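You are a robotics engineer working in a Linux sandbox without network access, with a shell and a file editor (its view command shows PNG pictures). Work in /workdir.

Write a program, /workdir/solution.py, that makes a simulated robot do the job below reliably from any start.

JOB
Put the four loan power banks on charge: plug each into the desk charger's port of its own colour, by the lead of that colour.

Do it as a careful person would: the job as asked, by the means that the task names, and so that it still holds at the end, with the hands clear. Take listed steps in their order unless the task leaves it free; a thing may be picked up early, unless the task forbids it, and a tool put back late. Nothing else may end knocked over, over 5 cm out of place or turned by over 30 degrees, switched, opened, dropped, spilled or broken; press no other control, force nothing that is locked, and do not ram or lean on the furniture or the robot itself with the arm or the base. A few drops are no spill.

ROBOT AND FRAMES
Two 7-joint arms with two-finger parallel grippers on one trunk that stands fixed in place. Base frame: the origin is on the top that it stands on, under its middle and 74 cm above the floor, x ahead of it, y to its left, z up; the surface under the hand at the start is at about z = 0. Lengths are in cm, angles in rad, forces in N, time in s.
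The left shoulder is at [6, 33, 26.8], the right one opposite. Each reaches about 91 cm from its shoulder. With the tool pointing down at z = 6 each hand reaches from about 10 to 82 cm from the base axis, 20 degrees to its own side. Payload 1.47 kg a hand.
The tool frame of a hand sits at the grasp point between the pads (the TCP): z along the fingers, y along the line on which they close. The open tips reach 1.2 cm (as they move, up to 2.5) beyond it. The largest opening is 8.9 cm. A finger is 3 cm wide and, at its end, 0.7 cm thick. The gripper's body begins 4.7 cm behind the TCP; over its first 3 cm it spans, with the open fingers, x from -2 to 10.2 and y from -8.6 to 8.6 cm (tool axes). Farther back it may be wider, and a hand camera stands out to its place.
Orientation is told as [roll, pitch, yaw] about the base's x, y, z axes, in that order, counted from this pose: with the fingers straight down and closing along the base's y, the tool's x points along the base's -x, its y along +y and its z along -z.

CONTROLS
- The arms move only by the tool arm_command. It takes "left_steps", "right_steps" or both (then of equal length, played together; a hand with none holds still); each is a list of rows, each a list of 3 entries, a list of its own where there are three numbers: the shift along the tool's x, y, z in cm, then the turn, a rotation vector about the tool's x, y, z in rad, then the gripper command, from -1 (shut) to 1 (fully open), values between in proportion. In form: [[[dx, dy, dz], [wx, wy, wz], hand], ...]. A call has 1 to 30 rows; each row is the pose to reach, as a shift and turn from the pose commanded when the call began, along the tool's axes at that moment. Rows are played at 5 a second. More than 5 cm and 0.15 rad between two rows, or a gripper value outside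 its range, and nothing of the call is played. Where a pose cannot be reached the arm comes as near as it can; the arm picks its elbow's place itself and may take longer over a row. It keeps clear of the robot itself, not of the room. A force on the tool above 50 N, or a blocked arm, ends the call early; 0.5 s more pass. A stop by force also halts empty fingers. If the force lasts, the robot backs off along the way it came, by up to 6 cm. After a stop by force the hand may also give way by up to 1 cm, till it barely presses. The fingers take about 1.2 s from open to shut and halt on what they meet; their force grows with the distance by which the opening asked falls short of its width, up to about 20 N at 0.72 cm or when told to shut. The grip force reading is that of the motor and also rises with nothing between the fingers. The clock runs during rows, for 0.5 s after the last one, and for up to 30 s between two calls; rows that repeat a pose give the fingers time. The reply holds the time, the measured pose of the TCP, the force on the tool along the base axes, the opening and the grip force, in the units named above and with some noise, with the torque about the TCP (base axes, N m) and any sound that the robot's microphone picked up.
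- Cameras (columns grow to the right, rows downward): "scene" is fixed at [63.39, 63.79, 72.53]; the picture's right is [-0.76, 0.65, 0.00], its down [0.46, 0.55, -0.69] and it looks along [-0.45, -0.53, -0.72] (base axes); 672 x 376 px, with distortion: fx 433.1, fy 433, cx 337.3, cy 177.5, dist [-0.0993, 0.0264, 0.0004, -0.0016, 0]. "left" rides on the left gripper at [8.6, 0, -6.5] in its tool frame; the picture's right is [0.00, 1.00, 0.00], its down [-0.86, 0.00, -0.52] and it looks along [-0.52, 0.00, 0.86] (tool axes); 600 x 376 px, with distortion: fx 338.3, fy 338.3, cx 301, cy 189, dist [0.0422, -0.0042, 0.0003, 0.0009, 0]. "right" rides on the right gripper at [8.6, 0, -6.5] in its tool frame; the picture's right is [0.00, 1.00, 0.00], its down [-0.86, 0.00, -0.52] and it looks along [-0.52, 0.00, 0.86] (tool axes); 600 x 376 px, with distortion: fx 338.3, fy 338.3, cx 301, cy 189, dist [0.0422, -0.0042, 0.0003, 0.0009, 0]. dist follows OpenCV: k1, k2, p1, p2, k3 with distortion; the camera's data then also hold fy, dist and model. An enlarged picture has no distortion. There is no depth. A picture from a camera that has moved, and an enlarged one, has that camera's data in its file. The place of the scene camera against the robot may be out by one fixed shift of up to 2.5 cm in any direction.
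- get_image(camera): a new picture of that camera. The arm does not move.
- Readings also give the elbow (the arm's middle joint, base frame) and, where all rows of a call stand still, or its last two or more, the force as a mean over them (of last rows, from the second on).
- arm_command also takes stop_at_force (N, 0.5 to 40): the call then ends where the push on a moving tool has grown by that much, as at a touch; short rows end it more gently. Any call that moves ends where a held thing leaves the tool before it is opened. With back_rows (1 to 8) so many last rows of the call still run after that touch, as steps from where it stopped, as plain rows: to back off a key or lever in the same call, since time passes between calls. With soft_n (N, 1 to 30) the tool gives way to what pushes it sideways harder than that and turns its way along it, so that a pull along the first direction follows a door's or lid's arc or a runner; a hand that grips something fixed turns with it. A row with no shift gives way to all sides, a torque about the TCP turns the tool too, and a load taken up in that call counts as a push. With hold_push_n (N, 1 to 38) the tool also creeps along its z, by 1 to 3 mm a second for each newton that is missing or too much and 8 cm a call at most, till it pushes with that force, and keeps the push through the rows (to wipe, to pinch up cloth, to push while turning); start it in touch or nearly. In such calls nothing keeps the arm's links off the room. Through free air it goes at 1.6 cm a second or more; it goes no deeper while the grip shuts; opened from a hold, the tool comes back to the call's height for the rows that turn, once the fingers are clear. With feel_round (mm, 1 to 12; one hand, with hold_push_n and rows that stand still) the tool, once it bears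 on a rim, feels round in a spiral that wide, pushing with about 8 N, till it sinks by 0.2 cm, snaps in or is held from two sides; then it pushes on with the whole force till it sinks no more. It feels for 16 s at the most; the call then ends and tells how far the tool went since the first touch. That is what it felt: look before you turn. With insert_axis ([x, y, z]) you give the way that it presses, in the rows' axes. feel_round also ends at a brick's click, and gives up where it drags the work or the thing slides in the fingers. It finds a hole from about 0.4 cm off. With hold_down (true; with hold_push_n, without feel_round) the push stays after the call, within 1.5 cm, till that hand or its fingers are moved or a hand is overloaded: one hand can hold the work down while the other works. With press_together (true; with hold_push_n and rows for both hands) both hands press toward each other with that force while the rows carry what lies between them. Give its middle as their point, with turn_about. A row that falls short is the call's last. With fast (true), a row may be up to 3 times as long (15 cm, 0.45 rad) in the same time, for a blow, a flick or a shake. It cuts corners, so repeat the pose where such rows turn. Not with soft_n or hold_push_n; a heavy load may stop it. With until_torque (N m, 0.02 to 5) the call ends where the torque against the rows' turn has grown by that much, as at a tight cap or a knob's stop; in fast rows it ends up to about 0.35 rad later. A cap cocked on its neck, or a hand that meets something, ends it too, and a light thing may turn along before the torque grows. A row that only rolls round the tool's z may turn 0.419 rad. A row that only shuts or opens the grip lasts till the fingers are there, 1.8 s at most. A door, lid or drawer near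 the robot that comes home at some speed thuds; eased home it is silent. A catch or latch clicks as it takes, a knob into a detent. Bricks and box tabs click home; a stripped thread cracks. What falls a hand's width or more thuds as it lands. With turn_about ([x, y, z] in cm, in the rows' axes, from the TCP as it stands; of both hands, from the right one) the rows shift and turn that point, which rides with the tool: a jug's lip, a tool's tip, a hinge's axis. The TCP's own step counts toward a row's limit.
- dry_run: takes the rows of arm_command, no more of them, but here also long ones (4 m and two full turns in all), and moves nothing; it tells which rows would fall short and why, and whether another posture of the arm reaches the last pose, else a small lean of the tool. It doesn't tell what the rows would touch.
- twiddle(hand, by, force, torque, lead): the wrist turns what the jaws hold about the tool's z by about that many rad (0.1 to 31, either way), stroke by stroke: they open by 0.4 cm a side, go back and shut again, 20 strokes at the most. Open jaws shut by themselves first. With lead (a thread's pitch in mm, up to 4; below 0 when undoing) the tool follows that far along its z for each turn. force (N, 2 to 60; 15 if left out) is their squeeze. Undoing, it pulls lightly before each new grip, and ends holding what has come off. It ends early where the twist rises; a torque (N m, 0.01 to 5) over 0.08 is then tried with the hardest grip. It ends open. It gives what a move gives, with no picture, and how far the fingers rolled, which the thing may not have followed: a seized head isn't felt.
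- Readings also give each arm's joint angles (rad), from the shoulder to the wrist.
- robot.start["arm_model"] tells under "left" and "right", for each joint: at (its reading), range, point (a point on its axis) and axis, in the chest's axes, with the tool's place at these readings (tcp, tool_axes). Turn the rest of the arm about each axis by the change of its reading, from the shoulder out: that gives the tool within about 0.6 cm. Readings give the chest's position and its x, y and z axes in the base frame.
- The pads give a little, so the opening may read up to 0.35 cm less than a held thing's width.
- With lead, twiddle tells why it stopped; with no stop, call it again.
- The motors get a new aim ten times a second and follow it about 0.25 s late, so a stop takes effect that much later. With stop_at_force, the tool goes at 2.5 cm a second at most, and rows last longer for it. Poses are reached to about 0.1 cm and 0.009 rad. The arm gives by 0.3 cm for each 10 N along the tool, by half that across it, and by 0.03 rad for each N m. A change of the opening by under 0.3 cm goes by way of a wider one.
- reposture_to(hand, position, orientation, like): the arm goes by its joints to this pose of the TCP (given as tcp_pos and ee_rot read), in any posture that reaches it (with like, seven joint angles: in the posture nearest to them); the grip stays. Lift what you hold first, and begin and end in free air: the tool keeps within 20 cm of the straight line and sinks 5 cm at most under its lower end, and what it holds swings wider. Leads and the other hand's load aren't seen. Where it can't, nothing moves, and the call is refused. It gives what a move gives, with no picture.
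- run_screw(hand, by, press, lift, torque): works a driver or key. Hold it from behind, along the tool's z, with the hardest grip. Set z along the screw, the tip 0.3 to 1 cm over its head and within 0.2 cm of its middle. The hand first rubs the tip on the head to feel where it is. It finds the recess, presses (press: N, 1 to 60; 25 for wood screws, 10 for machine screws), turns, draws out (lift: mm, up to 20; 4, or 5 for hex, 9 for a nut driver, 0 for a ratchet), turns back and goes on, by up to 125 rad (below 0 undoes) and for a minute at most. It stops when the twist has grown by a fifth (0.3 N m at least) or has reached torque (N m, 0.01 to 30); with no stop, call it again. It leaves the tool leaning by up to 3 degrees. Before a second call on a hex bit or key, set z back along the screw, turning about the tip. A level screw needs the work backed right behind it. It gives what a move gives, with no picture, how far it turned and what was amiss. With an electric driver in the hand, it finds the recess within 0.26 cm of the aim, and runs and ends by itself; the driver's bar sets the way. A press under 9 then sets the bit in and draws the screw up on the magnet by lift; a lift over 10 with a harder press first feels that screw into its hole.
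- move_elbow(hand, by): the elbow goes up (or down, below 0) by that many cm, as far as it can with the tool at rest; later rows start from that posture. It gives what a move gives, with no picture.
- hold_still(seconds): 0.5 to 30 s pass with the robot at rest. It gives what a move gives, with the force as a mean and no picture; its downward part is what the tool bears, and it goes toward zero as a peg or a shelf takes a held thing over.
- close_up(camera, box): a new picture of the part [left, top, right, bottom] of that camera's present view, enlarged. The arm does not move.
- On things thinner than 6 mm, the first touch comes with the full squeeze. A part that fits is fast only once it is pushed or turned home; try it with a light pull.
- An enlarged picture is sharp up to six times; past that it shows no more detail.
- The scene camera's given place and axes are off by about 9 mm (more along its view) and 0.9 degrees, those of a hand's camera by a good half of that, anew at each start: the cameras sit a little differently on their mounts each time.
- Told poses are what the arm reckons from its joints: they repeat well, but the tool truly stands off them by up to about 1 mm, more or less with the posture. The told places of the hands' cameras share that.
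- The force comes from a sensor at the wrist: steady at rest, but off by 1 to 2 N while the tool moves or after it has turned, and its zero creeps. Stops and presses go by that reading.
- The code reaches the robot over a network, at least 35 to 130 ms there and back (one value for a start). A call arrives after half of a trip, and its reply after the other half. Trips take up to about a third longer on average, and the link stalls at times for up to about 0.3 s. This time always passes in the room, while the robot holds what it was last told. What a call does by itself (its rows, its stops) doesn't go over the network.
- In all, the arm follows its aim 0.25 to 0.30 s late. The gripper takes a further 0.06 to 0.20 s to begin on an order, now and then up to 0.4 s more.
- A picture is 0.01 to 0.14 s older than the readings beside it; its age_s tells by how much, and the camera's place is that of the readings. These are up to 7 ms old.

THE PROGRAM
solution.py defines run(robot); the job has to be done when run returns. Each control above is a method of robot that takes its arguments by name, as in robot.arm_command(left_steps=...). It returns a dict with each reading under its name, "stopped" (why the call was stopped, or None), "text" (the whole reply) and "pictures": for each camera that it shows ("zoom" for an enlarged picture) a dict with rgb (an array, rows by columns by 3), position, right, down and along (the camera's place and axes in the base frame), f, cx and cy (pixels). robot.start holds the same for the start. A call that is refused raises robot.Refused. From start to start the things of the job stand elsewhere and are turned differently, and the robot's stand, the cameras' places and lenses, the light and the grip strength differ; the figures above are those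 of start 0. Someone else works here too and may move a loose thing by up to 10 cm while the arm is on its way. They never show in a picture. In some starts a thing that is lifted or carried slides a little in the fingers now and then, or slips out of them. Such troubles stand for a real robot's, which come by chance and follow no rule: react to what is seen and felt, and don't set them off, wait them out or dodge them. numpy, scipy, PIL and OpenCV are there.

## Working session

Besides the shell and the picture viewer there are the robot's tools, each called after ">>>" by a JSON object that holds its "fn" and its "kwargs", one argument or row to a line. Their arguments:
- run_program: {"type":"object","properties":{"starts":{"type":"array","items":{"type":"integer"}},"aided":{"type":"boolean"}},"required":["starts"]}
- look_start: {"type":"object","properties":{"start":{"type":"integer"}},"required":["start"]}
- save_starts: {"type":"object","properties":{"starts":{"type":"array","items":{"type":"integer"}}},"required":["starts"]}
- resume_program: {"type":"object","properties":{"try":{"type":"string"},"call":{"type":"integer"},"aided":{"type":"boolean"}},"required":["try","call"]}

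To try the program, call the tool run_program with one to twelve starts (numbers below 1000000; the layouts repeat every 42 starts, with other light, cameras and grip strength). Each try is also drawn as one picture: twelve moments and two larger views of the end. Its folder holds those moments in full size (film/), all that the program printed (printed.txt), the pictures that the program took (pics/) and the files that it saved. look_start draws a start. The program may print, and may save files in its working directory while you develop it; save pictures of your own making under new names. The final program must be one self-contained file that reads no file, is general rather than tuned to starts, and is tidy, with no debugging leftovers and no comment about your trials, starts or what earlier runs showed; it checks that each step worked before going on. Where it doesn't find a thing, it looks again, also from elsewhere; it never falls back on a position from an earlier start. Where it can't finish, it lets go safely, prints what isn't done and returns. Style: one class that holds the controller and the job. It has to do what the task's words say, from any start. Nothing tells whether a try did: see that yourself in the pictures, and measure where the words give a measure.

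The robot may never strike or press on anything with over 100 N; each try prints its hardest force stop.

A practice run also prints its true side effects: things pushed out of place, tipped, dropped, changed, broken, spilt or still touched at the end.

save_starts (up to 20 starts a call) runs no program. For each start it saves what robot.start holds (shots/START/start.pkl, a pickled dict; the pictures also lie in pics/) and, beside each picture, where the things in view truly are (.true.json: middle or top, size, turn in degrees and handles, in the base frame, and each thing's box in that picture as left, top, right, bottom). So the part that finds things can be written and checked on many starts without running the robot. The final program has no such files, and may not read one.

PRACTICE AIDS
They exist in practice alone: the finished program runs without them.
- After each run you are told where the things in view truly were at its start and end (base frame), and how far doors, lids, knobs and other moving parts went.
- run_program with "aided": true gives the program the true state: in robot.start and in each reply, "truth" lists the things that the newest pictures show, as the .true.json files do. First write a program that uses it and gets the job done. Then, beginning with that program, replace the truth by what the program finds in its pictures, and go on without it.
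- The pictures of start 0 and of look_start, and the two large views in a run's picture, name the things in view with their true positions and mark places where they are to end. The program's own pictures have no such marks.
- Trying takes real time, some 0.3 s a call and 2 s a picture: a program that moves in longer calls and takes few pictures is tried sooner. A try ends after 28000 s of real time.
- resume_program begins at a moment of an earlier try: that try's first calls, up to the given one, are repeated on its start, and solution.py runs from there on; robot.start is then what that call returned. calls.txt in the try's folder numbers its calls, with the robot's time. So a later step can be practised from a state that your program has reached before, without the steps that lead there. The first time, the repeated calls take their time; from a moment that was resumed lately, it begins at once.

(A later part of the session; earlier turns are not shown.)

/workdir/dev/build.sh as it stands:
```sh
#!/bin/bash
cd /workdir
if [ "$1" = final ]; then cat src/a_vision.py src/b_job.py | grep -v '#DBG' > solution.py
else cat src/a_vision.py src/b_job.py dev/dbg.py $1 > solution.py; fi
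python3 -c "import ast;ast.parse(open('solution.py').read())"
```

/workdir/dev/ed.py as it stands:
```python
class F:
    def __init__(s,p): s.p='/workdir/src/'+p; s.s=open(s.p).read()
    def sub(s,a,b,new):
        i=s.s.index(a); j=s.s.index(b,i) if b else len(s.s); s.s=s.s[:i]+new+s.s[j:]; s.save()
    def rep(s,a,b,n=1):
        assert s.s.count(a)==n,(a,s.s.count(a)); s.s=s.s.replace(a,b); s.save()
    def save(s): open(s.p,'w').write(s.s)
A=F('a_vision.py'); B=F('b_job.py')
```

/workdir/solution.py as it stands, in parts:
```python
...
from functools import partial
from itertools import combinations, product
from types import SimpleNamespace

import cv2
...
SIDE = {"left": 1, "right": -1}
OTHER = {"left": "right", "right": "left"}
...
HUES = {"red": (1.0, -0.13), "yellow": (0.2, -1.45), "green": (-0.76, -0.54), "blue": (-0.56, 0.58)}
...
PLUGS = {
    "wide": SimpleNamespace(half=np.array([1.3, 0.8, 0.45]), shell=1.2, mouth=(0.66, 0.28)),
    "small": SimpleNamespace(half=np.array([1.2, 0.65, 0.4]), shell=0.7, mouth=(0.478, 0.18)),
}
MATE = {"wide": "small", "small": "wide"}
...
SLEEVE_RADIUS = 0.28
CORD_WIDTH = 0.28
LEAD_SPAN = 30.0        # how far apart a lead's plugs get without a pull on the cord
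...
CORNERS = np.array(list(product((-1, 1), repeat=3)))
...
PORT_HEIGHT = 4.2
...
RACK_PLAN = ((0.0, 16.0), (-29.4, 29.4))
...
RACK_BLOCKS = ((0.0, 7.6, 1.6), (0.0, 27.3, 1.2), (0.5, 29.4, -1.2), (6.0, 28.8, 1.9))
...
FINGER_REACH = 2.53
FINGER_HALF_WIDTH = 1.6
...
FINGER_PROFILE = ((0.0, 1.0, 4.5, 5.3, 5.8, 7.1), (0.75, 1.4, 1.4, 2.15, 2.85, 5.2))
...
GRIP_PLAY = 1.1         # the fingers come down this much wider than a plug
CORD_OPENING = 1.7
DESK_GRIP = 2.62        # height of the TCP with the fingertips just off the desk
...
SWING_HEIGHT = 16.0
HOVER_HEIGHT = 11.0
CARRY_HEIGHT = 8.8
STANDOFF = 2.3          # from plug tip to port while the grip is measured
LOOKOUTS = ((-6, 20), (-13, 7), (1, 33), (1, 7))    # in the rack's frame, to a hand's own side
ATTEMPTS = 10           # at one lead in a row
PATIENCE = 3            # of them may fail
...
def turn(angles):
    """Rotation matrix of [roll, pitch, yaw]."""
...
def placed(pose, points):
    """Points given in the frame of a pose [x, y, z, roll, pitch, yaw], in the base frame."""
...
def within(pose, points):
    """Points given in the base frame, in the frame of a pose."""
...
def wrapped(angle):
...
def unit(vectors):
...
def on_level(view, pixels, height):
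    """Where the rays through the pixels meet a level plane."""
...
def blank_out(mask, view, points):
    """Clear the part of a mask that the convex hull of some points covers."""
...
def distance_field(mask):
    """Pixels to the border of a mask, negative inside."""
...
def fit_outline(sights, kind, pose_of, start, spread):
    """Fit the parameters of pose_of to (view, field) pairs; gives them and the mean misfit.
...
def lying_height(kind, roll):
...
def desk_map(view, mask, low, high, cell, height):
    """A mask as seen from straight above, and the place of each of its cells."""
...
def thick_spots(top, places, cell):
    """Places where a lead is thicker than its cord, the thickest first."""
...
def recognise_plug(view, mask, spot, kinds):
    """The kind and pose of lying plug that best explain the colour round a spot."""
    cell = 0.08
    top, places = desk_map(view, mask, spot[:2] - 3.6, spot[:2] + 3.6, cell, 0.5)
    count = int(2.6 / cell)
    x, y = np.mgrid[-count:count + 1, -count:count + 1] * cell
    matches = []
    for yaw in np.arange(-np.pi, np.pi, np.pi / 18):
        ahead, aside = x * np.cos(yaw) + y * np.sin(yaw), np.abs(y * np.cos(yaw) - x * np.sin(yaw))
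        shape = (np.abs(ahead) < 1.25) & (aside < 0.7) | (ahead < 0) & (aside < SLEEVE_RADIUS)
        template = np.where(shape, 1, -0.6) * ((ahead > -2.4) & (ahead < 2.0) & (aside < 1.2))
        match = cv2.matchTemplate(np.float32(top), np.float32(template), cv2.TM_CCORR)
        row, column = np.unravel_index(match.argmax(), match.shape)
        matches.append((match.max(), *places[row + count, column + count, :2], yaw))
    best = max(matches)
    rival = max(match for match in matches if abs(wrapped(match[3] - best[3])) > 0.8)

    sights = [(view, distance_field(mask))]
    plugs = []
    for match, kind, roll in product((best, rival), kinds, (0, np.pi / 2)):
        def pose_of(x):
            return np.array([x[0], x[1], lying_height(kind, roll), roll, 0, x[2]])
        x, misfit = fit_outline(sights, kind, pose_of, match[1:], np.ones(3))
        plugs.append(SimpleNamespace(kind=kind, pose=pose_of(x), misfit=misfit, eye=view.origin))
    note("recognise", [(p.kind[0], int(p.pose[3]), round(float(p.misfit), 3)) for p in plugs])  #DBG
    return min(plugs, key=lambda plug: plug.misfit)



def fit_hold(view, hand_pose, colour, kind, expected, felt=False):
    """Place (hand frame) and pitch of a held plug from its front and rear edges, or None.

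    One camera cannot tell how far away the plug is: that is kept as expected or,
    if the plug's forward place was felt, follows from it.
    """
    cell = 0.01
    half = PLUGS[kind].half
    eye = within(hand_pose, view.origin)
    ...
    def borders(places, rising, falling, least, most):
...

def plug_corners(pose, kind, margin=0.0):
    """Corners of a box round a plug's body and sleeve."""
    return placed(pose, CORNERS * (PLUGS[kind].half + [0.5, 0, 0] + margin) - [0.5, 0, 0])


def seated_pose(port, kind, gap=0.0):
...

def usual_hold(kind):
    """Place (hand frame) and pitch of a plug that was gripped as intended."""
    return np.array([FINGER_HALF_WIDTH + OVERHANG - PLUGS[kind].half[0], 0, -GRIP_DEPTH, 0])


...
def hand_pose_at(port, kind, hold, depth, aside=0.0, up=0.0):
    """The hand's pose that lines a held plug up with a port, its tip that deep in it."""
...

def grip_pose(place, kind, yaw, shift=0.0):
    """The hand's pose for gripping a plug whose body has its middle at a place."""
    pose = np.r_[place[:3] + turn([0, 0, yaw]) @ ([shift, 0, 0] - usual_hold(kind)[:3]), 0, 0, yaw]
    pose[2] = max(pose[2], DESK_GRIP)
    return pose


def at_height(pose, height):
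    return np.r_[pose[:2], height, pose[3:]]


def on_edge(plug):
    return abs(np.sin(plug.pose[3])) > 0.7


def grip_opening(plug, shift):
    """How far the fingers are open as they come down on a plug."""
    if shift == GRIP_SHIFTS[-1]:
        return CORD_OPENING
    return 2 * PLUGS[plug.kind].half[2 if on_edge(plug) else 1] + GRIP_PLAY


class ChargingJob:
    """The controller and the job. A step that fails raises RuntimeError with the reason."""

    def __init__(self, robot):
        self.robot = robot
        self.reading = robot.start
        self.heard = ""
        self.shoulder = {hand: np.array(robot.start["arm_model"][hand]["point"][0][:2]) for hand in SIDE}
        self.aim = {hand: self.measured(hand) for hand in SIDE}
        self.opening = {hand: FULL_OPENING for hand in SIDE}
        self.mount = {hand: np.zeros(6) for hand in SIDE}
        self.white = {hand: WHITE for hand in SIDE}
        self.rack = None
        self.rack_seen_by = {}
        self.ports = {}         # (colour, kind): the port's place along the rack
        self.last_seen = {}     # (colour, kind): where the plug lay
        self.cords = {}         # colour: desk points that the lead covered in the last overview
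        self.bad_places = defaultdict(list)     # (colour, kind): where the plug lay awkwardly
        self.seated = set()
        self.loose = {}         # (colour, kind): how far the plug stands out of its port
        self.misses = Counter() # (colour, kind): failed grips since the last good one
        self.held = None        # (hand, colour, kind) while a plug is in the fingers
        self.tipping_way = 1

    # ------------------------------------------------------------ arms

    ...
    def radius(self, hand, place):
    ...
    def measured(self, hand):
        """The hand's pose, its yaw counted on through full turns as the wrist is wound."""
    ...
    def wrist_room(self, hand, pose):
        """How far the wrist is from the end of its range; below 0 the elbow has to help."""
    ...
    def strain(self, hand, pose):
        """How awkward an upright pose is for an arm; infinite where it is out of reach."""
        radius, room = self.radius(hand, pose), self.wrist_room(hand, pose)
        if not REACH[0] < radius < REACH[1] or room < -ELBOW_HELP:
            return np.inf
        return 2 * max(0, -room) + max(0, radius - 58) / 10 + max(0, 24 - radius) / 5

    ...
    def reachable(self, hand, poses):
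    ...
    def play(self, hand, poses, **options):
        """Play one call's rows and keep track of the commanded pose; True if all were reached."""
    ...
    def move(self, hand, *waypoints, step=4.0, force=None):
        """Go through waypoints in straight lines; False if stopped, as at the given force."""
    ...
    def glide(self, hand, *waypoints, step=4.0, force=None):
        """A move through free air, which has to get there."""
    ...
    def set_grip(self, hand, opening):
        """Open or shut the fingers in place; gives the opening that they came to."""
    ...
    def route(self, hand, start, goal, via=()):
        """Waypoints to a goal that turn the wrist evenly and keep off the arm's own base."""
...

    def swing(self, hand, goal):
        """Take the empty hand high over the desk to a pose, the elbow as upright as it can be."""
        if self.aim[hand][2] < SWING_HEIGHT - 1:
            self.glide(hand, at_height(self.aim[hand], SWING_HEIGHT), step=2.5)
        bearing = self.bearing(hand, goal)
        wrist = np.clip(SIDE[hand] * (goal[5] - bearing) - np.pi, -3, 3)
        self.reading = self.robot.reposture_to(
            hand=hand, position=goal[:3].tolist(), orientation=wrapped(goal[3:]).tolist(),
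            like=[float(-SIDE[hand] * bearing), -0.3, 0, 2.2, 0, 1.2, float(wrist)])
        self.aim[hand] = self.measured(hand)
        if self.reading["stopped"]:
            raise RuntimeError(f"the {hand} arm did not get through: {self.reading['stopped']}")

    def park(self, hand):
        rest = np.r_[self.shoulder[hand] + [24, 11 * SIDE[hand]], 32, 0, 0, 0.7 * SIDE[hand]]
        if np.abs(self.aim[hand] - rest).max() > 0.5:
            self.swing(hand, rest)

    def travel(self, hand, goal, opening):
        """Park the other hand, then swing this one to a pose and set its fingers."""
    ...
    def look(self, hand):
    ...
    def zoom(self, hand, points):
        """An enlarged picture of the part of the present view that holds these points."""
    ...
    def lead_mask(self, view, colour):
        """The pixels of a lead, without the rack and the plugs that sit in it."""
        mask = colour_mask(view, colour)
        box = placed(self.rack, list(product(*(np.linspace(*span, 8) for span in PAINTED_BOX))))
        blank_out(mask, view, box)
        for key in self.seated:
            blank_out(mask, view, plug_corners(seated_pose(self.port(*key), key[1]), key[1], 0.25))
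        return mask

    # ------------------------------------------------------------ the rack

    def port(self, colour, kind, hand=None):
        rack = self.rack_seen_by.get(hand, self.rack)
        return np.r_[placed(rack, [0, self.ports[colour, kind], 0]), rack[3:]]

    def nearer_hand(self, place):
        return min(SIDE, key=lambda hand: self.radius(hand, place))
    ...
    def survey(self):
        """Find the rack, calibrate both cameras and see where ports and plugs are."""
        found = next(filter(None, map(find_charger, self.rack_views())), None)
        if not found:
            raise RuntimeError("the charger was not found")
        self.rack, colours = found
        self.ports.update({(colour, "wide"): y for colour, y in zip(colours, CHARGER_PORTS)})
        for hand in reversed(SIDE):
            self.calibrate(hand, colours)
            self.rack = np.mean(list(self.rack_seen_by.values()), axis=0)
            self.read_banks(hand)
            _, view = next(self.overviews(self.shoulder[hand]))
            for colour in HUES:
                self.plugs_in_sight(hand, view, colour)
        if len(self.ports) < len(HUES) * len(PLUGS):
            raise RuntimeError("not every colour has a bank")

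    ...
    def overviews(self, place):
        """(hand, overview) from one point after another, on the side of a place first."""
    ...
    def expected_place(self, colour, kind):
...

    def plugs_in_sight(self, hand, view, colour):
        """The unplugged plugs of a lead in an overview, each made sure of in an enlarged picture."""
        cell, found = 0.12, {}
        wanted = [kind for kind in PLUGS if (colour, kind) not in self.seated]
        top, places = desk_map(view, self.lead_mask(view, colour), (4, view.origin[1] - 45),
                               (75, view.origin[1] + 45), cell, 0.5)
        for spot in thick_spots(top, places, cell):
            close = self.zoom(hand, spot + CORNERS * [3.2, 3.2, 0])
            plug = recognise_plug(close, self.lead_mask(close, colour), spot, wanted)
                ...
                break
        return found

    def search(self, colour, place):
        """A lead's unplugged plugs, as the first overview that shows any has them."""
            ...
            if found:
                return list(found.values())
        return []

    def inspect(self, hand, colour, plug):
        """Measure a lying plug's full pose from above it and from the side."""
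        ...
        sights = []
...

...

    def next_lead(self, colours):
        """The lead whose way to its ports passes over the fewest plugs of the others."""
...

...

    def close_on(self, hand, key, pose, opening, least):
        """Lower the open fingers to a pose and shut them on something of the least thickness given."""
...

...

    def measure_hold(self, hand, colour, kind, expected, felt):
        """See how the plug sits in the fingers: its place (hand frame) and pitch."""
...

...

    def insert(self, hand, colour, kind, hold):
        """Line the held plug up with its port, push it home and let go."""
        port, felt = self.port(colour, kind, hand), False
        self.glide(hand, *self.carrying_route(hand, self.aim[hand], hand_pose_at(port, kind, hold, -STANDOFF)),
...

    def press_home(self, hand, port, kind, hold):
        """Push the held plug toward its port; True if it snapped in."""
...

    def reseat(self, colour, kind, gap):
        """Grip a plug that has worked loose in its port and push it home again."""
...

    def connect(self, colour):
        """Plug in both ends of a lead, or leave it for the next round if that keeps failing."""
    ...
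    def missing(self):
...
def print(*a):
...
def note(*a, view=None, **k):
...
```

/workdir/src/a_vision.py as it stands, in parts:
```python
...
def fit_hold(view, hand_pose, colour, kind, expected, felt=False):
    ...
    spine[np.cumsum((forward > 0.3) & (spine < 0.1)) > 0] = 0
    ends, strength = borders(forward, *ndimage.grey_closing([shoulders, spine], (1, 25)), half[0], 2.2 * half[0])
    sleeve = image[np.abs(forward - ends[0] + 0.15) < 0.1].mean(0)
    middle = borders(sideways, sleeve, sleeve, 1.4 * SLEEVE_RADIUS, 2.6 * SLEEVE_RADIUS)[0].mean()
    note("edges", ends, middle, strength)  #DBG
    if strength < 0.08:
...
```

```bash
cd /workdir && cp -r src src_017 && PYTHONPATH=dev python3 - <<'E'
from ed import *
A.rep('''    ends, strength = borders(forward, *ndimage.grey_closing([shoulders, spine], (1, 25)), half[0], 2.2 * half[0])
    sleeve = image[np.abs(forward - ends[0] + 0.15) < 0.1].mean(0)
    middle = borders(sideways, sleeve, sleeve, 1.4 * SLEEVE_RADIUS, 2.6 * SLEEVE_RADIUS)[0].mean()
''','''    shoulders, spine = ndimage.grey_closing([shoulders, spine], (1, 25))    # bridges highlights
    ends, strength = borders(forward, shoulders, spine, half[0], 2.2 * half[0])
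    sleeve = image[np.abs(forward - ends[0] + 0.15) < 0.1].mean(0)
    flanks, _ = borders(sideways, sleeve, sleeve, 1.4 * SLEEVE_RADIUS, 2.6 * SLEEVE_RADIUS)
    # The fingers centre the plug, so a sideways offset is believed only in part.
    middle = 0.65 * np.clip(flanks.mean(), -0.2, 0.2)
''')
A.rep('''    """The kind and pose of lying plug that best explain the colour round a spot."""''','''    """Misfit, kind and pose of the lying plug that best explains the colour round a spot."""''')
A.sub('''    plugs = []
    for match, kind, roll''','def fit_hold','''    fits = []
    for match, kind, roll in product((best, rival), kinds, (0, np.pi / 2)):
        def pose_of(x):
            return np.array([x[0], x[1], lying_height(kind, roll), roll, 0, x[2]])
        x, misfit = fit_outline(sights, kind, pose_of, match[1:], np.ones(3))
        fits.append((misfit, kind, pose_of(x)))
    note("recognise", [(p[1][0], int(p[2][3]), round(float(p[0]), 3)) for p in fits])  #DBG
    return min(fits, key=itemgetter(0))


def measure_plug(sights, plug):
    """Full pose and misfit of a plug from (view, field) pairs.

    Its cord may have rolled it, and may hold it anywhere on the line along which it was first seen.
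    """
    fit = partial(fit_outline, sights, plug.kind, np.array)
    upward = np.r_[(plug.eye - plug.pose[:3]) / plug.eye[2], 0, 0, 0]
    pose, _ = min((fit(plug.pose + rise * upward, [1, 1, 0.5, 0.03 + 0.1 * rise, 0.06 + 0.2 * rise, 1])
                   for rise in (0, 0.8, 1.8, 3.0)), key=itemgetter(1))
    fits = [fit(np.r_[pose[:3], roll, pose[4:]], [1, 1, 0.5, 0.08, 0.06, 1])
            for roll in np.arange(-1, 3) * np.pi / 4]
    note("rolls", [(round(float(m), 3), round(float(p[3]), 2)) for p, m in fits])  #DBG
    return min(fits, key=itemgetter(1))


''')
A.rep("from itertools import combinations, product\n","from itertools import combinations, product\nfrom operator import itemgetter\n")
A.sub("CORD_OPENING = 1.7","\nREACH = ",'''CORD_OPENING = 2.1
DESK_GRIP = 2.62        # height of the TCP with the fingertips just off the desk
GRIP_DEPTH = 2.2        # a held plug's axis lies this far below the TCP
OVERHANG = 0.45         # and its body juts out of the fingers by this much
# Grips, as shifts along a plug: the one for plugging in, then by its nose and by its rear.
GRIP_SHIFTS = (0.0, 2.2, -1.25)
HANDOVER_GAP = 0.3      # between the fingers of two hands that hold one plug
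''')
A.rep("CARRY_HEIGHT = 8.8\n","CARRY_HEIGHT = 8.8\nHANDOVER_PLACE = (-11.5, 7.3)       # x and z in the rack's frame\nCORD_ZONE = 10.0        # a plugged-in cord hangs above the desk this far out from its port\n")

B.sub("\ndef plug_corners","def plug_corners","\n") if False else None
B.rep('''def plug_corners(''','''def make_plug(colour, kind, pose, **more):
    return SimpleNamespace(colour=colour, kind=kind, key=(colour, kind), pose=pose, **more)


def on_edge(plug):
    return bool(abs(np.sin(plug.pose[3])) > 0.58)


def plug_corners(''')
B.rep('''def usual_hold(kind):''','''# ---------------------------------------------------------------- grips

def usual_hold(kind):''')
B.sub("def grip_pose(","class ChargingJob",'''def at_height(pose, height):
    return np.r_[pose[:2], height, pose[3:]]


def upright(pose, height):
    return np.r_[pose[:2], height, 0, 0, pose[5]]


def drawn_back(pose, distance):
    return np.r_[placed(pose, [-0.1 * distance, 0, distance]), pose[3:]]


def grip_pose(plug, shift=0.0, half_turns=0):
    """The hand's pose for gripping a plug, rolled square to it as far as the desk leaves room."""
    roll = wrapped(2 * plug.pose[3] - np.pi * on_edge(plug)) / 2 * (-1) ** half_turns
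    most = np.clip((plug.pose[2] - 0.3) / 2, 0, 0.3) if abs(roll) > 0.25 else 0
    angles = np.array([np.clip(roll, -most, most), 0, plug.pose[5] + np.pi * half_turns])
    hold = usual_hold(plug.kind)[:3] + [-shift, 0, 0.35 * on_edge(plug)]
    pose = np.r_[plug.pose[:3] - turn(angles) @ hold, angles]
    return at_height(pose, max(pose[2], DESK_GRIP + 1.8 * abs(angles[0])))


def grip_opening(plug):
    """How far the fingers are open as they come down on a plug."""
    return 2 * lying_height(plug.kind, plug.pose[3] + np.pi / 2) + GRIP_PLAY


def make_grip(hand, plug, pose, direct=False, slack=0.0):
    """A way to take a plug: direct if it goes in without being laid down, by its cord if there is slack."""
    return SimpleNamespace(hand=hand, plug=plug, pose=pose, direct=direct, slack=slack)


def relay_grips(plug, shift):
    """The grips at one spot of a plug: by either hand, with its wrist wound either way."""
    return [make_grip(hand, plug, grip_pose(plug, shift, turns)) for hand, turns in product(SIDE, (-2, 0, 2))]


def direct_grips(plug):
    """The grips for plugging in. A plug on its edge is taken from the front, to be handed over."""
    passed_on = on_edge(plug)
    return [make_grip(hand, plug, grip_pose(plug, GRIP_SHIFTS[-passed_on], turns + SIDE[hand] * passed_on), True)
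            for hand, turns in product(SIDE, (-2, 0, 2))]


def cord_pose(points, place):
    """The hand's pose for gripping a cord at a place; None unless it runs straight and single there."""
    piece = points[np.linalg.norm(points[:, :2] - place[:2], axis=1) < 2, :2]
    if len(piece) < 20:
        return None
    spreads, axes = np.linalg.eigh(np.cov(piece.T))
    if spreads[0] > 0.04 or spreads[1] < 0.8:
        return None
    return np.r_[piece.mean(0), DESK_GRIP, 0, 0, np.arctan2(axes[1, 1], axes[0, 1])]


def entangled(pose, opening, cords):
    """2 if fingers that come down at a pose get a cord between them, 1 if they tread on one, else 0."""
    x, y, _ = np.abs(within(upright(pose, 0), cords)).T
    return sum(np.count_nonzero((x < FINGER_HALF_WIDTH) & (y < opening / 2 + margin)) > 5
               for margin in (0.1, FINGER_PROFILE[1][0]))


''')
B.rep('''        self.misses = Counter() # (colour, kind): failed grips since the last good one
        self.held = None        # (hand, colour, kind) while a plug is in the fingers
        self.tipping_way = 1
''','''        self.misses = Counter()                 # (colour, kind): failed goes since the last good one
        self.held = None        # the grip, while a lead is in the fingers
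''')
B.rep("return 2 * max(0, -room) +","return 2 * max(0, 0.15 - room) +")
B.sub("    def swing(","    def park(",'''    def rise(self, hand):
        """Take the empty hand clear of the desk; at a slant if a joint's end is in the way."""
        goal = upright(self.aim[hand], SWING_HEIGHT)
        outward = np.r_[unit(goal[:2] - self.shoulder[hand]), 0, 0, 0, 0]
        for slant in (0, 5, -5):
            if self.aim[hand][2] < SWING_HEIGHT - 1:
                self.move(hand, goal + slant * outward, step=2.5)
        if self.aim[hand][2] < HOVER_HEIGHT - 1:
            raise RuntimeError(f"the {hand} hand cannot be raised")

    def swing(self, hand, goal):
        """Take the empty hand high over the desk to a pose; the elbow leans only to help the wrist."""
        self.rise(hand)
        bearing = self.bearing(hand, goal)
        wrist = SIDE[hand] * (goal[5] - bearing) - np.pi
        lean = np.sign(wrist) * (self.wrist_room(hand, goal) < 0.25)
        posture = [-SIDE[hand] * bearing - 1.2 * lean, -0.3, 1.2 * lean, 2.2, 0.3 * lean, 1.2,
                   np.clip(wrist, -2.8, 2.8)]
        self.reading = self.robot.reposture_to(
            hand=hand, position=goal[:3].tolist(), orientation=wrapped(goal[3:]).tolist(),
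            like=[float(angle) for angle in posture])
        self.aim[hand] = self.measured(hand)
        if self.reading["stopped"]:
            raise RuntimeError(f"the {hand} arm did not get through: {self.reading['stopped']}")

''')
B.rep('''        return mask

    # ------------------------------------------------------------ the rack
''','''        return mask

    def lead_points(self, view, colour):
        """The points of the desk that a lead covers."""
        pixels = np.argwhere(self.lead_mask(view, colour))[:, ::-1]
        return on_level(view, pixels, 0.2) if len(pixels) else np.empty((0, 3))

    # ------------------------------------------------------------ the rack
''')
B.rep('''        for colour in HUES:
            pixels = np.argwhere(self.lead_mask(view, colour))[:, ::-1]
            self.cords[colour] = on_level(view, pixels, 0.2) if len(pixels) else np.empty((0, 3))
''','''        self.cords = {colour: self.lead_points(view, colour) for colour in HUES}
''')
B.sub("    def plugs_in_sight(","    def search(",'''    def sighting(self, view, colour, kind, pose, misfit):
        """A plug as a picture shows it, with the points beside it that cords cover."""
        mask = np.max([self.lead_mask(view, name) for name in HUES], axis=0)
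        blank_out(mask, view, plug_corners(pose, kind, 0.12))
        top, places = desk_map(view, mask, pose[:2] - 4.5, pose[:2] + 4.5, 0.1, pose[2])
        cords = places[top > 0]
        beside = np.linalg.norm(within(pose, cords)[:, 1:], axis=1) > 0.6
        return make_plug(colour, kind, pose, misfit=misfit, eye=view.origin, cords=cords[beside])

    def plugs_in_sight(self, hand, view, colour):
        """The unplugged plugs of a lead in an overview, each made sure of in an enlarged picture."""
        cell, found = 0.12, {}
        wanted = [kind for kind in PLUGS if (colour, kind) not in self.seated]
        top, places = desk_map(view, self.lead_mask(view, colour), (4, view.origin[1] - 45),
                               (75, view.origin[1] + 45), cell, 0.5)
        for spot in thick_spots(top, places, cell):
            close = self.zoom(hand, spot + CORNERS * [3.2, 3.2, 0])
            misfit, kind, pose = recognise_plug(close, self.lead_mask(close, colour), spot, wanted)
            note("spot", colour, spot, kind, pose, misfit, view=close, plug=(pose, kind))  #DBG
            if misfit < (found[kind].misfit if kind in found else 0.065):
                found[kind] = self.sighting(close, colour, kind, pose, misfit)
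                self.last_seen[colour, kind] = pose[:3]
            if sum(plug.misfit < 0.04 for plug in found.values()) == len(wanted):
                break
        return list(found.values())

''')
B.rep("                return list(found.values())\n","                return found\n")
B.sub("    def inspect(","    def next_lead(",'''    def inspect(self, hand, plug):
        """Measure the plug under a hand from both its sides and from above."""
        above, poses = upright(self.aim[hand], HOVER_HEIGHT), []
        for aside in (-7.5, 7.5):
            place = placed(above, [1.5, aside, 0])
            pose = np.r_[place, 0, 0, above[5] + self.bearing(hand, place) - self.bearing(hand, above)]
            if np.isfinite(self.strain(hand, pose)) and self.reachable(hand, [*poses, pose, above]):
                poses.append(pose)
        sights = []
        for pose in (*poses, above):
            self.glide(hand, pose)
            view = self.zoom(hand, plug_corners(plug.pose, plug.kind, 1.5))
            sights.append((view, distance_field(self.lead_mask(view, plug.colour))))
        plug = self.sighting(view, *plug.key, *measure_plug(sights, plug))
        for view, _ in sights:  #DBG
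            note("inspect", *plug.key, plug.pose, plug.misfit, view=view, plug=(plug.pose, plug.kind), points=plug.cords)  #DBG
        if plug.misfit > 0.065:
            raise RuntimeError("the plug does not lie as it was seen")
        return plug

    # ------------------------------------------------------------ planning

    def rack_distance(self, points):
        """Level distance from the rack of the nearest of these points."""
        local = within(self.rack, points).reshape(-1, 3)[:, :2]
        return np.linalg.norm(local - np.clip(local, *np.transpose(RACK_PLAN)), axis=1).min()

    def fits(self, pose, opening):
        """Whether the fingers keep off the rack, the plugs that sit in it and their stiff cord ends."""
        rims = [np.linspace((front, side * half, top), end, 60) for front, half, top in RACK_BLOCKS
                for side in (-1, 1) for end in ((front, 0, top), (RACK_PLAN[0][1], side * half, top))]
        points = [placed(self.rack, np.concatenate(rims))]
        top = [*product((-1, 0, 1), (-1, 1), [1]), *product((-2, -3, -4), (-0.5, 0.5), [0])]
        for colour, kind in self.seated:
            points.append(placed(seated_pose(self.port(colour, kind), kind), top * PLUGS[kind].half))
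        x, y, z = within(pose, np.concatenate(points)).T
        half_span = opening / 2 + np.interp(z + FINGER_REACH, *FINGER_PROFILE)
        return np.maximum(np.abs(x) - FINGER_HALF_WIDTH, np.abs(y) - half_span).min() > 0.2

    def fate(self, colour, kind, place):
        """Whether a plug is left hard to get at once its mate has gone in, and how far it is dragged."""
        port = self.port(colour, MATE[kind])
        toward = placed(port, [-CORD_ZONE, 0, -PORT_HEIGHT]) - place
        drag = max(0, np.linalg.norm(toward) - LEAD_SPAN)
        trail = np.linspace(place, place + unit(toward) * drag, 10)
        x, y, _ = within(port, trail[-1])
        return bool(drag > 2 and self.rack_distance(trail) < 7 or x > -CORD_ZONE and abs(y) < 6), drag

    def meeting(self, grip, hold):
        """The poses of giver and taker, leaning apart, as a plug is handed over, and the taker's hold."""
        side, anchor = SIDE[grip.hand], self.ports[grip.plug.colour, MATE[grip.plug.kind]]
        aside = np.clip(-self.rack[1], anchor - 16, anchor + 16)
        place = placed(self.rack, [HANDOVER_PLACE[0], aside, HANDOVER_PLACE[1]])
        taken = np.array([2 * FINGER_HALF_WIDTH + HANDOVER_GAP - hold[0], 0, -GRIP_DEPTH, 0])
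        giving, taking = (np.array([side * np.pi / 4, 0, yaw]) for yaw in (side * np.pi, 0))
        return (np.r_[place - turn(giving) @ hold[:3], giving],
                np.r_[place - turn(taking) @ taken[:3], taking], taken)

    def effort(self, grip):
        """How awkward a grip and the way on from it are; infinite if they cannot be done."""
        hand, plug = grip.hand, grip.plug
        cost = self.strain(hand, grip.pose)
        if np.isinf(cost):
            return cost
        if not grip.direct:
            return cost + self.resting_place(grip, grip.pose)[0]
        ready = hand_pose_at(self.port(*plug.key), plug.kind, usual_hold(plug.kind), PLUGS[plug.kind].shell)
        swing = abs(grip.pose[5] - SIDE[hand] * np.pi * on_edge(plug) - ready[5])
        cost += self.strain(OTHER[hand] if on_edge(plug) else hand, ready) + 0.5 * swing
        return cost if swing < np.pi + 0.5 else np.inf

    def free_places(self, grip, start):
        """(cost, place) on the desk for a held lead, the best first: near, in the clear, with a slack cord."""
        colour, kind = grip.plug.key
        clutter = cKDTree(np.concatenate([*self.cords.values(), [self.rack[:3]]])[:, :2])
        mate_is_in = (colour, MATE[kind]) in self.seated
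        mate = self.expected_place(colour, MATE[kind])
        places = []
        for x, y in product(np.arange(17.5, self.rack[0] - 6, 2.4), np.arange(-36, 37, 3.0)):
            place = np.array([x, start[1] + y, PLUGS[kind].half[2]])
            if (np.linalg.norm(place[:2] - mate[:2]) < LEAD_SPAN - 2 - grip.slack * mate_is_in
                    and self.rack_distance(place) > CORD_ZONE + grip.slack / 2
                    and (mate_is_in or not self.fate(colour, kind, place + [3, 0, 0])[0])):
                cost = 0.1 * np.linalg.norm(place[:2] - start[:2]) + max(0, 4.5 - clutter.query(place[:2])[0])
                cost += sum(0.5 * max(0, 9 + grip.slack - np.linalg.norm(place[:2] - bad[:2]))
                            for bad in self.bad_places[colour, kind])
                places.append((cost, place))
        return sorted(places, key=itemgetter(0))

    def resting_place(self, grip, start):
        """(cost, pose) for laying a held lead down so that its plug is easy to take on from there."""
        best = (np.inf, start)
        for cost, place in self.free_places(grip, start):
            for swing in sorted(np.arange(-7, 8) * 0.4, key=abs) if cost < best[0] else ():
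                pose = np.r_[place, 0, 0, start[5] + swing]
                total = cost + 0.6 * abs(swing) + self.strain(grip.hand, pose)
                # The cord may turn the plug a little as it is let go.
                for spring in (-0.3, 0.3) if total < best[0] and not grip.slack else ():
                    yaw = wrapped(grip.plug.pose[5] + pose[5] - grip.pose[5] + spring)
                    plug = make_plug(*grip.plug.key, np.r_[place, np.pi / 2 * on_edge(grip.plug), 0, yaw])
                    total += 0.3 * min(map(self.effort, direct_grips(plug)))
                if total < best[0]:
                    best = (total, pose)
        return best

    def grip_options(self, plug, plugging):
        """The grips that there is room for, the best first. Those that keep failing are left out."""
        skipped, opening = self.misses[plug.key] // 2, grip_opening(plug)
        groups = [direct_grips(plug)] if plugging and not skipped else []
        groups += [relay_grips(plug, shift) for shift in GRIP_SHIFTS[skipped:]]
        note("room", [(int(self.fits(g[0].pose, opening)), int(entangled(g[0].pose, opening, plug.cords))) for g in groups])  #DBG
        for grips in sorted(groups, key=lambda grips: entangled(grips[0].pose, opening, plug.cords)):
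            if self.fits(grips[0].pose, opening):
                costs = np.array([self.effort(grip) for grip in grips])
                yield from (grips[index] for index in costs.argsort() if np.isfinite(costs[index]))

    def cord_grips(self, plug):
        """Grips on a plug's cord where it lies straight and free, the nearest to the plug first."""
        points, shunned = self.cords[plug.colour], list(self.bad_places[plug.key])
        others = np.concatenate([self.cords[colour] for colour in HUES if colour != plug.colour])
        mate = plug.colour, MATE[plug.kind]
        for point in points[np.argsort(np.linalg.norm(points - plug.pose[:3], axis=1))]:
            if (any(np.linalg.norm(point[:2] - place[:2]) < 1.5 for place in shunned)
                    or mate in self.seated and np.linalg.norm(point[:2] - self.port(*mate)[:2]) < CORD_ZONE + 2):
                continue
            pose = cord_pose(points, point)
            if pose is None or entangled(pose, CORD_OPENING, others) or not self.fits(pose, CORD_OPENING + 1):
                continue
            shunned.append(point)
            slack = np.clip(np.linalg.norm(point[:2] - plug.pose[:2]), 3, 8)
            ways = product(SIDE, pose + np.outer(range(-2, 3), [0, 0, 0, 0, 0, np.pi]))
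            hand, pose = min(ways, key=lambda way: self.strain(*way) + self.radius(*way) / 50
                             - self.wrist_room(*way) / 10)
            if np.isfinite(self.strain(hand, pose)):
                yield make_grip(hand, plug, pose, slack=slack)

    def hover(self, grip):
        """Bring the hand high over a grip; whether the way down and onward is in reach from there."""
        hand, plug, way = grip.hand, grip.plug, [grip.pose]
        if grip.direct:
            hold = np.r_[within(grip.pose, plug.pose[:3]), 0]
            goal = hand_pose_at(self.port(*plug.key), plug.kind, hold, 0)
            way += self.carrying_route(hand, grip.pose, self.meeting(grip, hold)[0] if on_edge(plug) else goal)
        try:
            self.travel(hand, upright(grip.pose, SWING_HEIGHT), self.opening[hand])
        except self.robot.Refused:
            note("unreachable (refused)", hand, way[0])  #DBG
            return False
        self.opening[hand] = 4.0
        note("hover", *plug.key, hand, grip.pose, within(grip.pose, plug.pose[:3])[0], grip.direct, grip.slack)  #DBG
        return self.reachable(hand, way)

    def approach(self, grips):
        """Bring a hand over the first of some grips that is in reach; gives that grip, or None."""
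        return next(filter(self.hover, grips), None)

''')
B.sub("    def close_on(","    def measure_hold(",'''    def close_on(self, grip, opening, least):
        """Lower the open fingers to a grip and shut them on something of the least thickness given."""
        hand, pose = grip.hand, grip.pose
        self.opening[hand] = opening
        self.glide(hand, at_height(pose, HOVER_HEIGHT - 1), at_height(pose, pose[2] + 1.8), step=2.5)
        self.move(hand, pose, step=0.25, force=4)
        if self.measured(hand)[2] > pose[2] + 0.6:
            raise RuntimeError("the fingers do not get down far enough")
        self.held = grip
        thickness = self.set_grip(hand, 0)
        note("picked", hand, self.measured(hand) - pose, thickness)  #DBG
        if thickness < least:
            self.let_go(hand)
            raise RuntimeError(f"the grip missed: the fingers shut to {thickness:.2f} cm")

    def grips_across(self, hand, width):
        """Whether the fingers hold something of this width; their pads give a little."""
        return -0.2 < self.reading[f"{hand}_opening"] - width < 0.08

    def let_go(self, hand, distance=2.5):
        """Open a little and draw the fingers out along themselves."""
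        self.set_grip(hand, self.reading[f"{hand}_opening"] + 0.8)
        self.held = None
        clear = drawn_back(self.aim[hand], distance)
        self.move(hand, clear, at_height(clear, max(clear[2], SWING_HEIGHT)), step=2)

    def lifted(self, pose):
        """Waypoints that raise a held plug and take it away from the rack."""
        up = at_height(pose, max(CARRY_HEIGHT, pose[2]))
        return up, up - np.r_[turn(self.rack[3:])[:, 0], 0, 0, 0] * max(0, within(self.rack, up[:3])[0] + 6)

    def lay_down(self):
        """Lay the held lead down in a free place."""
        hand = self.held.hand
        cost, pose = self.resting_place(self.held, self.aim[hand])
        up, back = self.lifted(self.aim[hand])
        above = upright(pose if np.isfinite(cost) else back, CARRY_HEIGHT)
        self.glide(hand, up, step=2)
        # A cord that comes taut ends the way early, before it pulls a plug out.
        self.move(hand, *self.route(hand, back, above), step=2, force=6)
        self.last_seen[self.held.plug.key] = self.aim[hand][:3] * [1, 1, 0]
        note("lay down", cost, pose, self.aim[hand] - above)  #DBG
        if self.move(hand, upright(self.aim[hand], DESK_GRIP + 1.2), step=0.5, force=5):
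            self.move(hand, upright(self.aim[hand], DESK_GRIP - 0.04), step=0.2, force=3)
        self.let_go(hand)

    def tug(self, plug):
        """Pull a plug that is hidden, or that the fingers cannot get at, into the open by its cord."""
        self.bad_places[plug.key].append(plug.pose)
        for _ in self.overviews(plug.pose):
            grip = self.approach(self.cord_grips(plug))
            if grip:
                self.bad_places[plug.key].append(grip.pose)
                seen = cord_pose(self.lead_points(self.look(grip.hand), plug.colour), grip.pose)
                note("tug", *plug.key, plug.pose[:2], seen)  #DBG
                if seen is not None and self.fits(np.r_[seen[:2], grip.pose[2:]], CORD_OPENING):
                    grip.pose = np.r_[seen[:2], grip.pose[2:]]
                self.close_on(grip, CORD_OPENING, CORD_WIDTH / 2)
                self.lay_down()
                return
        raise RuntimeError("no part of the lead can be gripped")

    def slide_out(self, plug):
        """Draw a plug away from the rack with the fingertips on its top; False if they have no room."""
        x, y, _ = within(self.rack, plug.pose[:3])
        yaw = self.rack[5] + (0 if x < 0.5 else -np.sign(y) * np.pi / 2)
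        top = np.r_[plug.pose[:2], plug.pose[2] + lying_height(plug.kind, plug.pose[3]) + FINGER_REACH, 0, 0, yaw]
        for ahead, aside in product(np.arange(1.2, -2, -0.2), (0, -0.8, 0.8, -1.5, 1.5)):
            pose = np.r_[placed(top, [ahead, aside, 0]), top[3:]]
            if self.fits(pose, 0.4):
                break
        else:
            return False
        hand, pose = min(product(SIDE, pose + np.outer([0, 1, -1], [0, 0, 0, 0, 0, np.pi])),
                         key=lambda way: self.strain(*way) + self.radius(*way) / 100)
        note("slide out", *plug.key, plug.pose, hand, ahead, aside)  #DBG
        self.bad_places[plug.key].append(plug.pose)
        self.travel(hand, at_height(pose, HOVER_HEIGHT), 0.4)
        self.glide(hand, at_height(pose, pose[2] + 0.6), step=0.5, force=5)
        if self.move(hand, at_height(pose, pose[2] - 0.45), step=0.1, force=2):
            raise RuntimeError("the fingertips did not meet the plug")
        # The plug follows for less than half of the stroke.
        stroke = np.r_[turn([0, 0, yaw]) @ [max(1.5, 3 + 1.6 * ahead), 0, 0], 0, 0, 0]
        self.play(hand, list(np.linspace(self.aim[hand], self.aim[hand] - stroke, 14)), hold_push_n=3)
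        self.aim[hand] = self.measured(hand)
        return True

    def dislodge(self, plug):
        """Move a plug that cannot be gripped where it lies."""
        self.misses[plug.key] = 0
        tries = sum(np.linalg.norm(place[:2] - plug.pose[:2]) < 0.7 for place in self.bad_places[plug.key])
        if tries > 1 or self.rack_distance(plug.pose[:3]) > 6 or not self.slide_out(plug):
            self.tug(plug)

    def carrying_route(self, hand, start, goal):
        """Waypoints that take a held plug low over the desk, round the hanging cords, to a pose."""
        up, back = self.lifted(start)
        (x, first, _), (_, last, _) = within(self.rack, [back[:3], goal[:3]])
        via = []
        if abs(last - first) > 22:
            via = placed(self.rack, [(min(x, -16), 0.7 * first + 0.3 * last, 0), (-14, last, 0)])[:, :2]
        return [up, *self.route(hand, back, upright(goal, CARRY_HEIGHT), via), goal]

    def hand_over(self, hold):
        """Pass a plug that is held on edge to the other hand, which then holds it flat; gives that hold."""
        grip, giver, taker = self.held, self.held.hand, OTHER[self.held.hand]
        width = 2 * PLUGS[grip.plug.kind].half[1]
        giving, taking, hold = self.meeting(grip, hold)
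        self.glide(giver, *self.carrying_route(giver, self.aim[giver], giving), step=2.5)
        self.swing(taker, drawn_back(taking, 10))
        self.set_grip(taker, width + 1.4)
        arrived = self.move(taker, taking, step=0.5, force=5)
        note("taker", arrived, within(taking, self.measured(taker)[:3]), self.reading["stopped"])  #DBG
        self.look(taker)  #DBG
        taken = arrived and self.set_grip(taker, 0) > width - 0.2
        note("hand over", giver, hold, self.reading[f"{taker}_opening"], self.reading[f"{taker}_force"])  #DBG
        self.let_go(giver if taken else taker, 10)
        self.held = make_grip(taker, make_plug(*grip.plug.key, upright(taking, 0)), taking) if taken else grip
        self.park(giver if taken else taker)
        if not taken:
            raise RuntimeError("the other hand did not get hold of the plug")
        self.glide(taker, upright(taking, taking[2]))
        return hold

''')
B.rep('''    def insert(self, hand, colour, kind, hold):
        """Line the held plug up with its port, push it home and let go."""
''','''    def insert(self, hold):
        """Line the held plug up with its port, push it home and let go."""
        hand, (colour, kind) = self.held.hand, self.held.plug.key
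''')
B.sub("    def reseat(","    def connect(",'''    def reseat(self, colour, kind):
        """Grip a plug that has worked loose in its port and push it home again."""
        hand = self.nearer_hand(self.port(colour, kind))
        port, hold = self.port(colour, kind, hand), usual_hold(kind)
        plug = make_plug(colour, kind, seated_pose(port, kind, self.loose.pop((colour, kind))))
        grip = make_grip(hand, plug, grip_pose(plug))
        self.travel(hand, at_height(grip.pose, HOVER_HEIGHT), 3.0)
        self.close_on(grip, grip_opening(plug) - 0.35, 2 * CORD_WIDTH)
        if self.press_home(hand, port, kind, hold):
            self.let_go(hand)
        else:
            self.glide(hand, hand_pose_at(port, kind, hold, -STANDOFF), step=0.3)
            self.insert(hold)
        self.seated.add(plug.key)

    def fetch(self, plug, plugging):
        """Take a plug to its port, or else to where it is easier to take from."""
        grip = self.approach(self.grip_options(plug, plugging))
        if grip:
            plug = self.inspect(grip.hand, plug)
            grip = self.approach(self.grip_options(plug, plugging))
        if not grip:
            self.dislodge(plug)
            return
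        self.close_on(grip, grip_opening(plug), 2 * CORD_WIDTH)
        pose = self.measured(grip.hand)
        hold = np.r_[within(pose, plug.pose[:3]) * [1, 0, 1], plug.pose[4]]
        square = self.grips_across(grip.hand, 2 * PLUGS[plug.kind].half[1 + on_edge(plug)])
        if not square or pose[2] > grip.pose[2] + 0.15:
            self.bad_places[plug.key].append(plug.pose)
            self.lay_down()
        elif not grip.direct:
            self.lay_down()
        else:
            self.insert(self.hand_over(hold) if on_edge(plug) else hold)
            self.seated.add(plug.key)

    def recover(self):
        """After a failed step, lay down what the fingers may still hold."""
        if not self.held:
            return
        hand = self.held.hand
        self.last_seen[self.held.plug.key] = self.aim[hand][:3] * [1, 1, 0]
        try:
            if self.reading[f"{hand}_opening"] > CORD_WIDTH / 2:
                self.lay_down()
        except RuntimeError as reason:
            print(f"laying the plug down: {reason}")
        if self.held:
            self.let_go(hand)

    def attempt(self, colour):
        """One go at a lead: a plug into its port, or to where the next go has it easier."""
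        key = max((key for key in self.missing() if key[0] == colour), key=lambda key: key in self.loose)
        if key in self.loose:
            self.reseat(*key)
            return
        plugs = self.search(colour, self.expected_place(*key))
        if not plugs:
            self.tug(make_plug(*key, np.r_[self.expected_place(*key), 0, 0, 0]))
            return
        # The plug that would fare worse by waiting goes in first. If that would still leave
        # its mate hard to get at, the mate is laid out in the open beforehand.
        plugs.sort(key=lambda plug: self.fate(*plug.key, plug.pose[:3]))
        staging = len(plugs) > 1 and self.fate(*plugs[0].key, plugs[0].pose[:3])[0]
        plug = plugs[0 if staging else -1]
        try:
            self.fetch(plug, not staging)
        except (RuntimeError, self.robot.Refused):
            self.misses[plug.key] += 1
            raise
        self.misses[plug.key] = 0

''')
E
dev/build.sh && python3 -m pyflakes solution.py 2>/dev/null | head; awk 'length>112 && !/#DBG/ {print FILENAME": "FNR": "length}' src/*.py
```

```text
src/b_job.py: 79: 113
src/b_job.py: 546: 113
src/b_job.py: 658: 114
src/b_job.py: 727: 117
```

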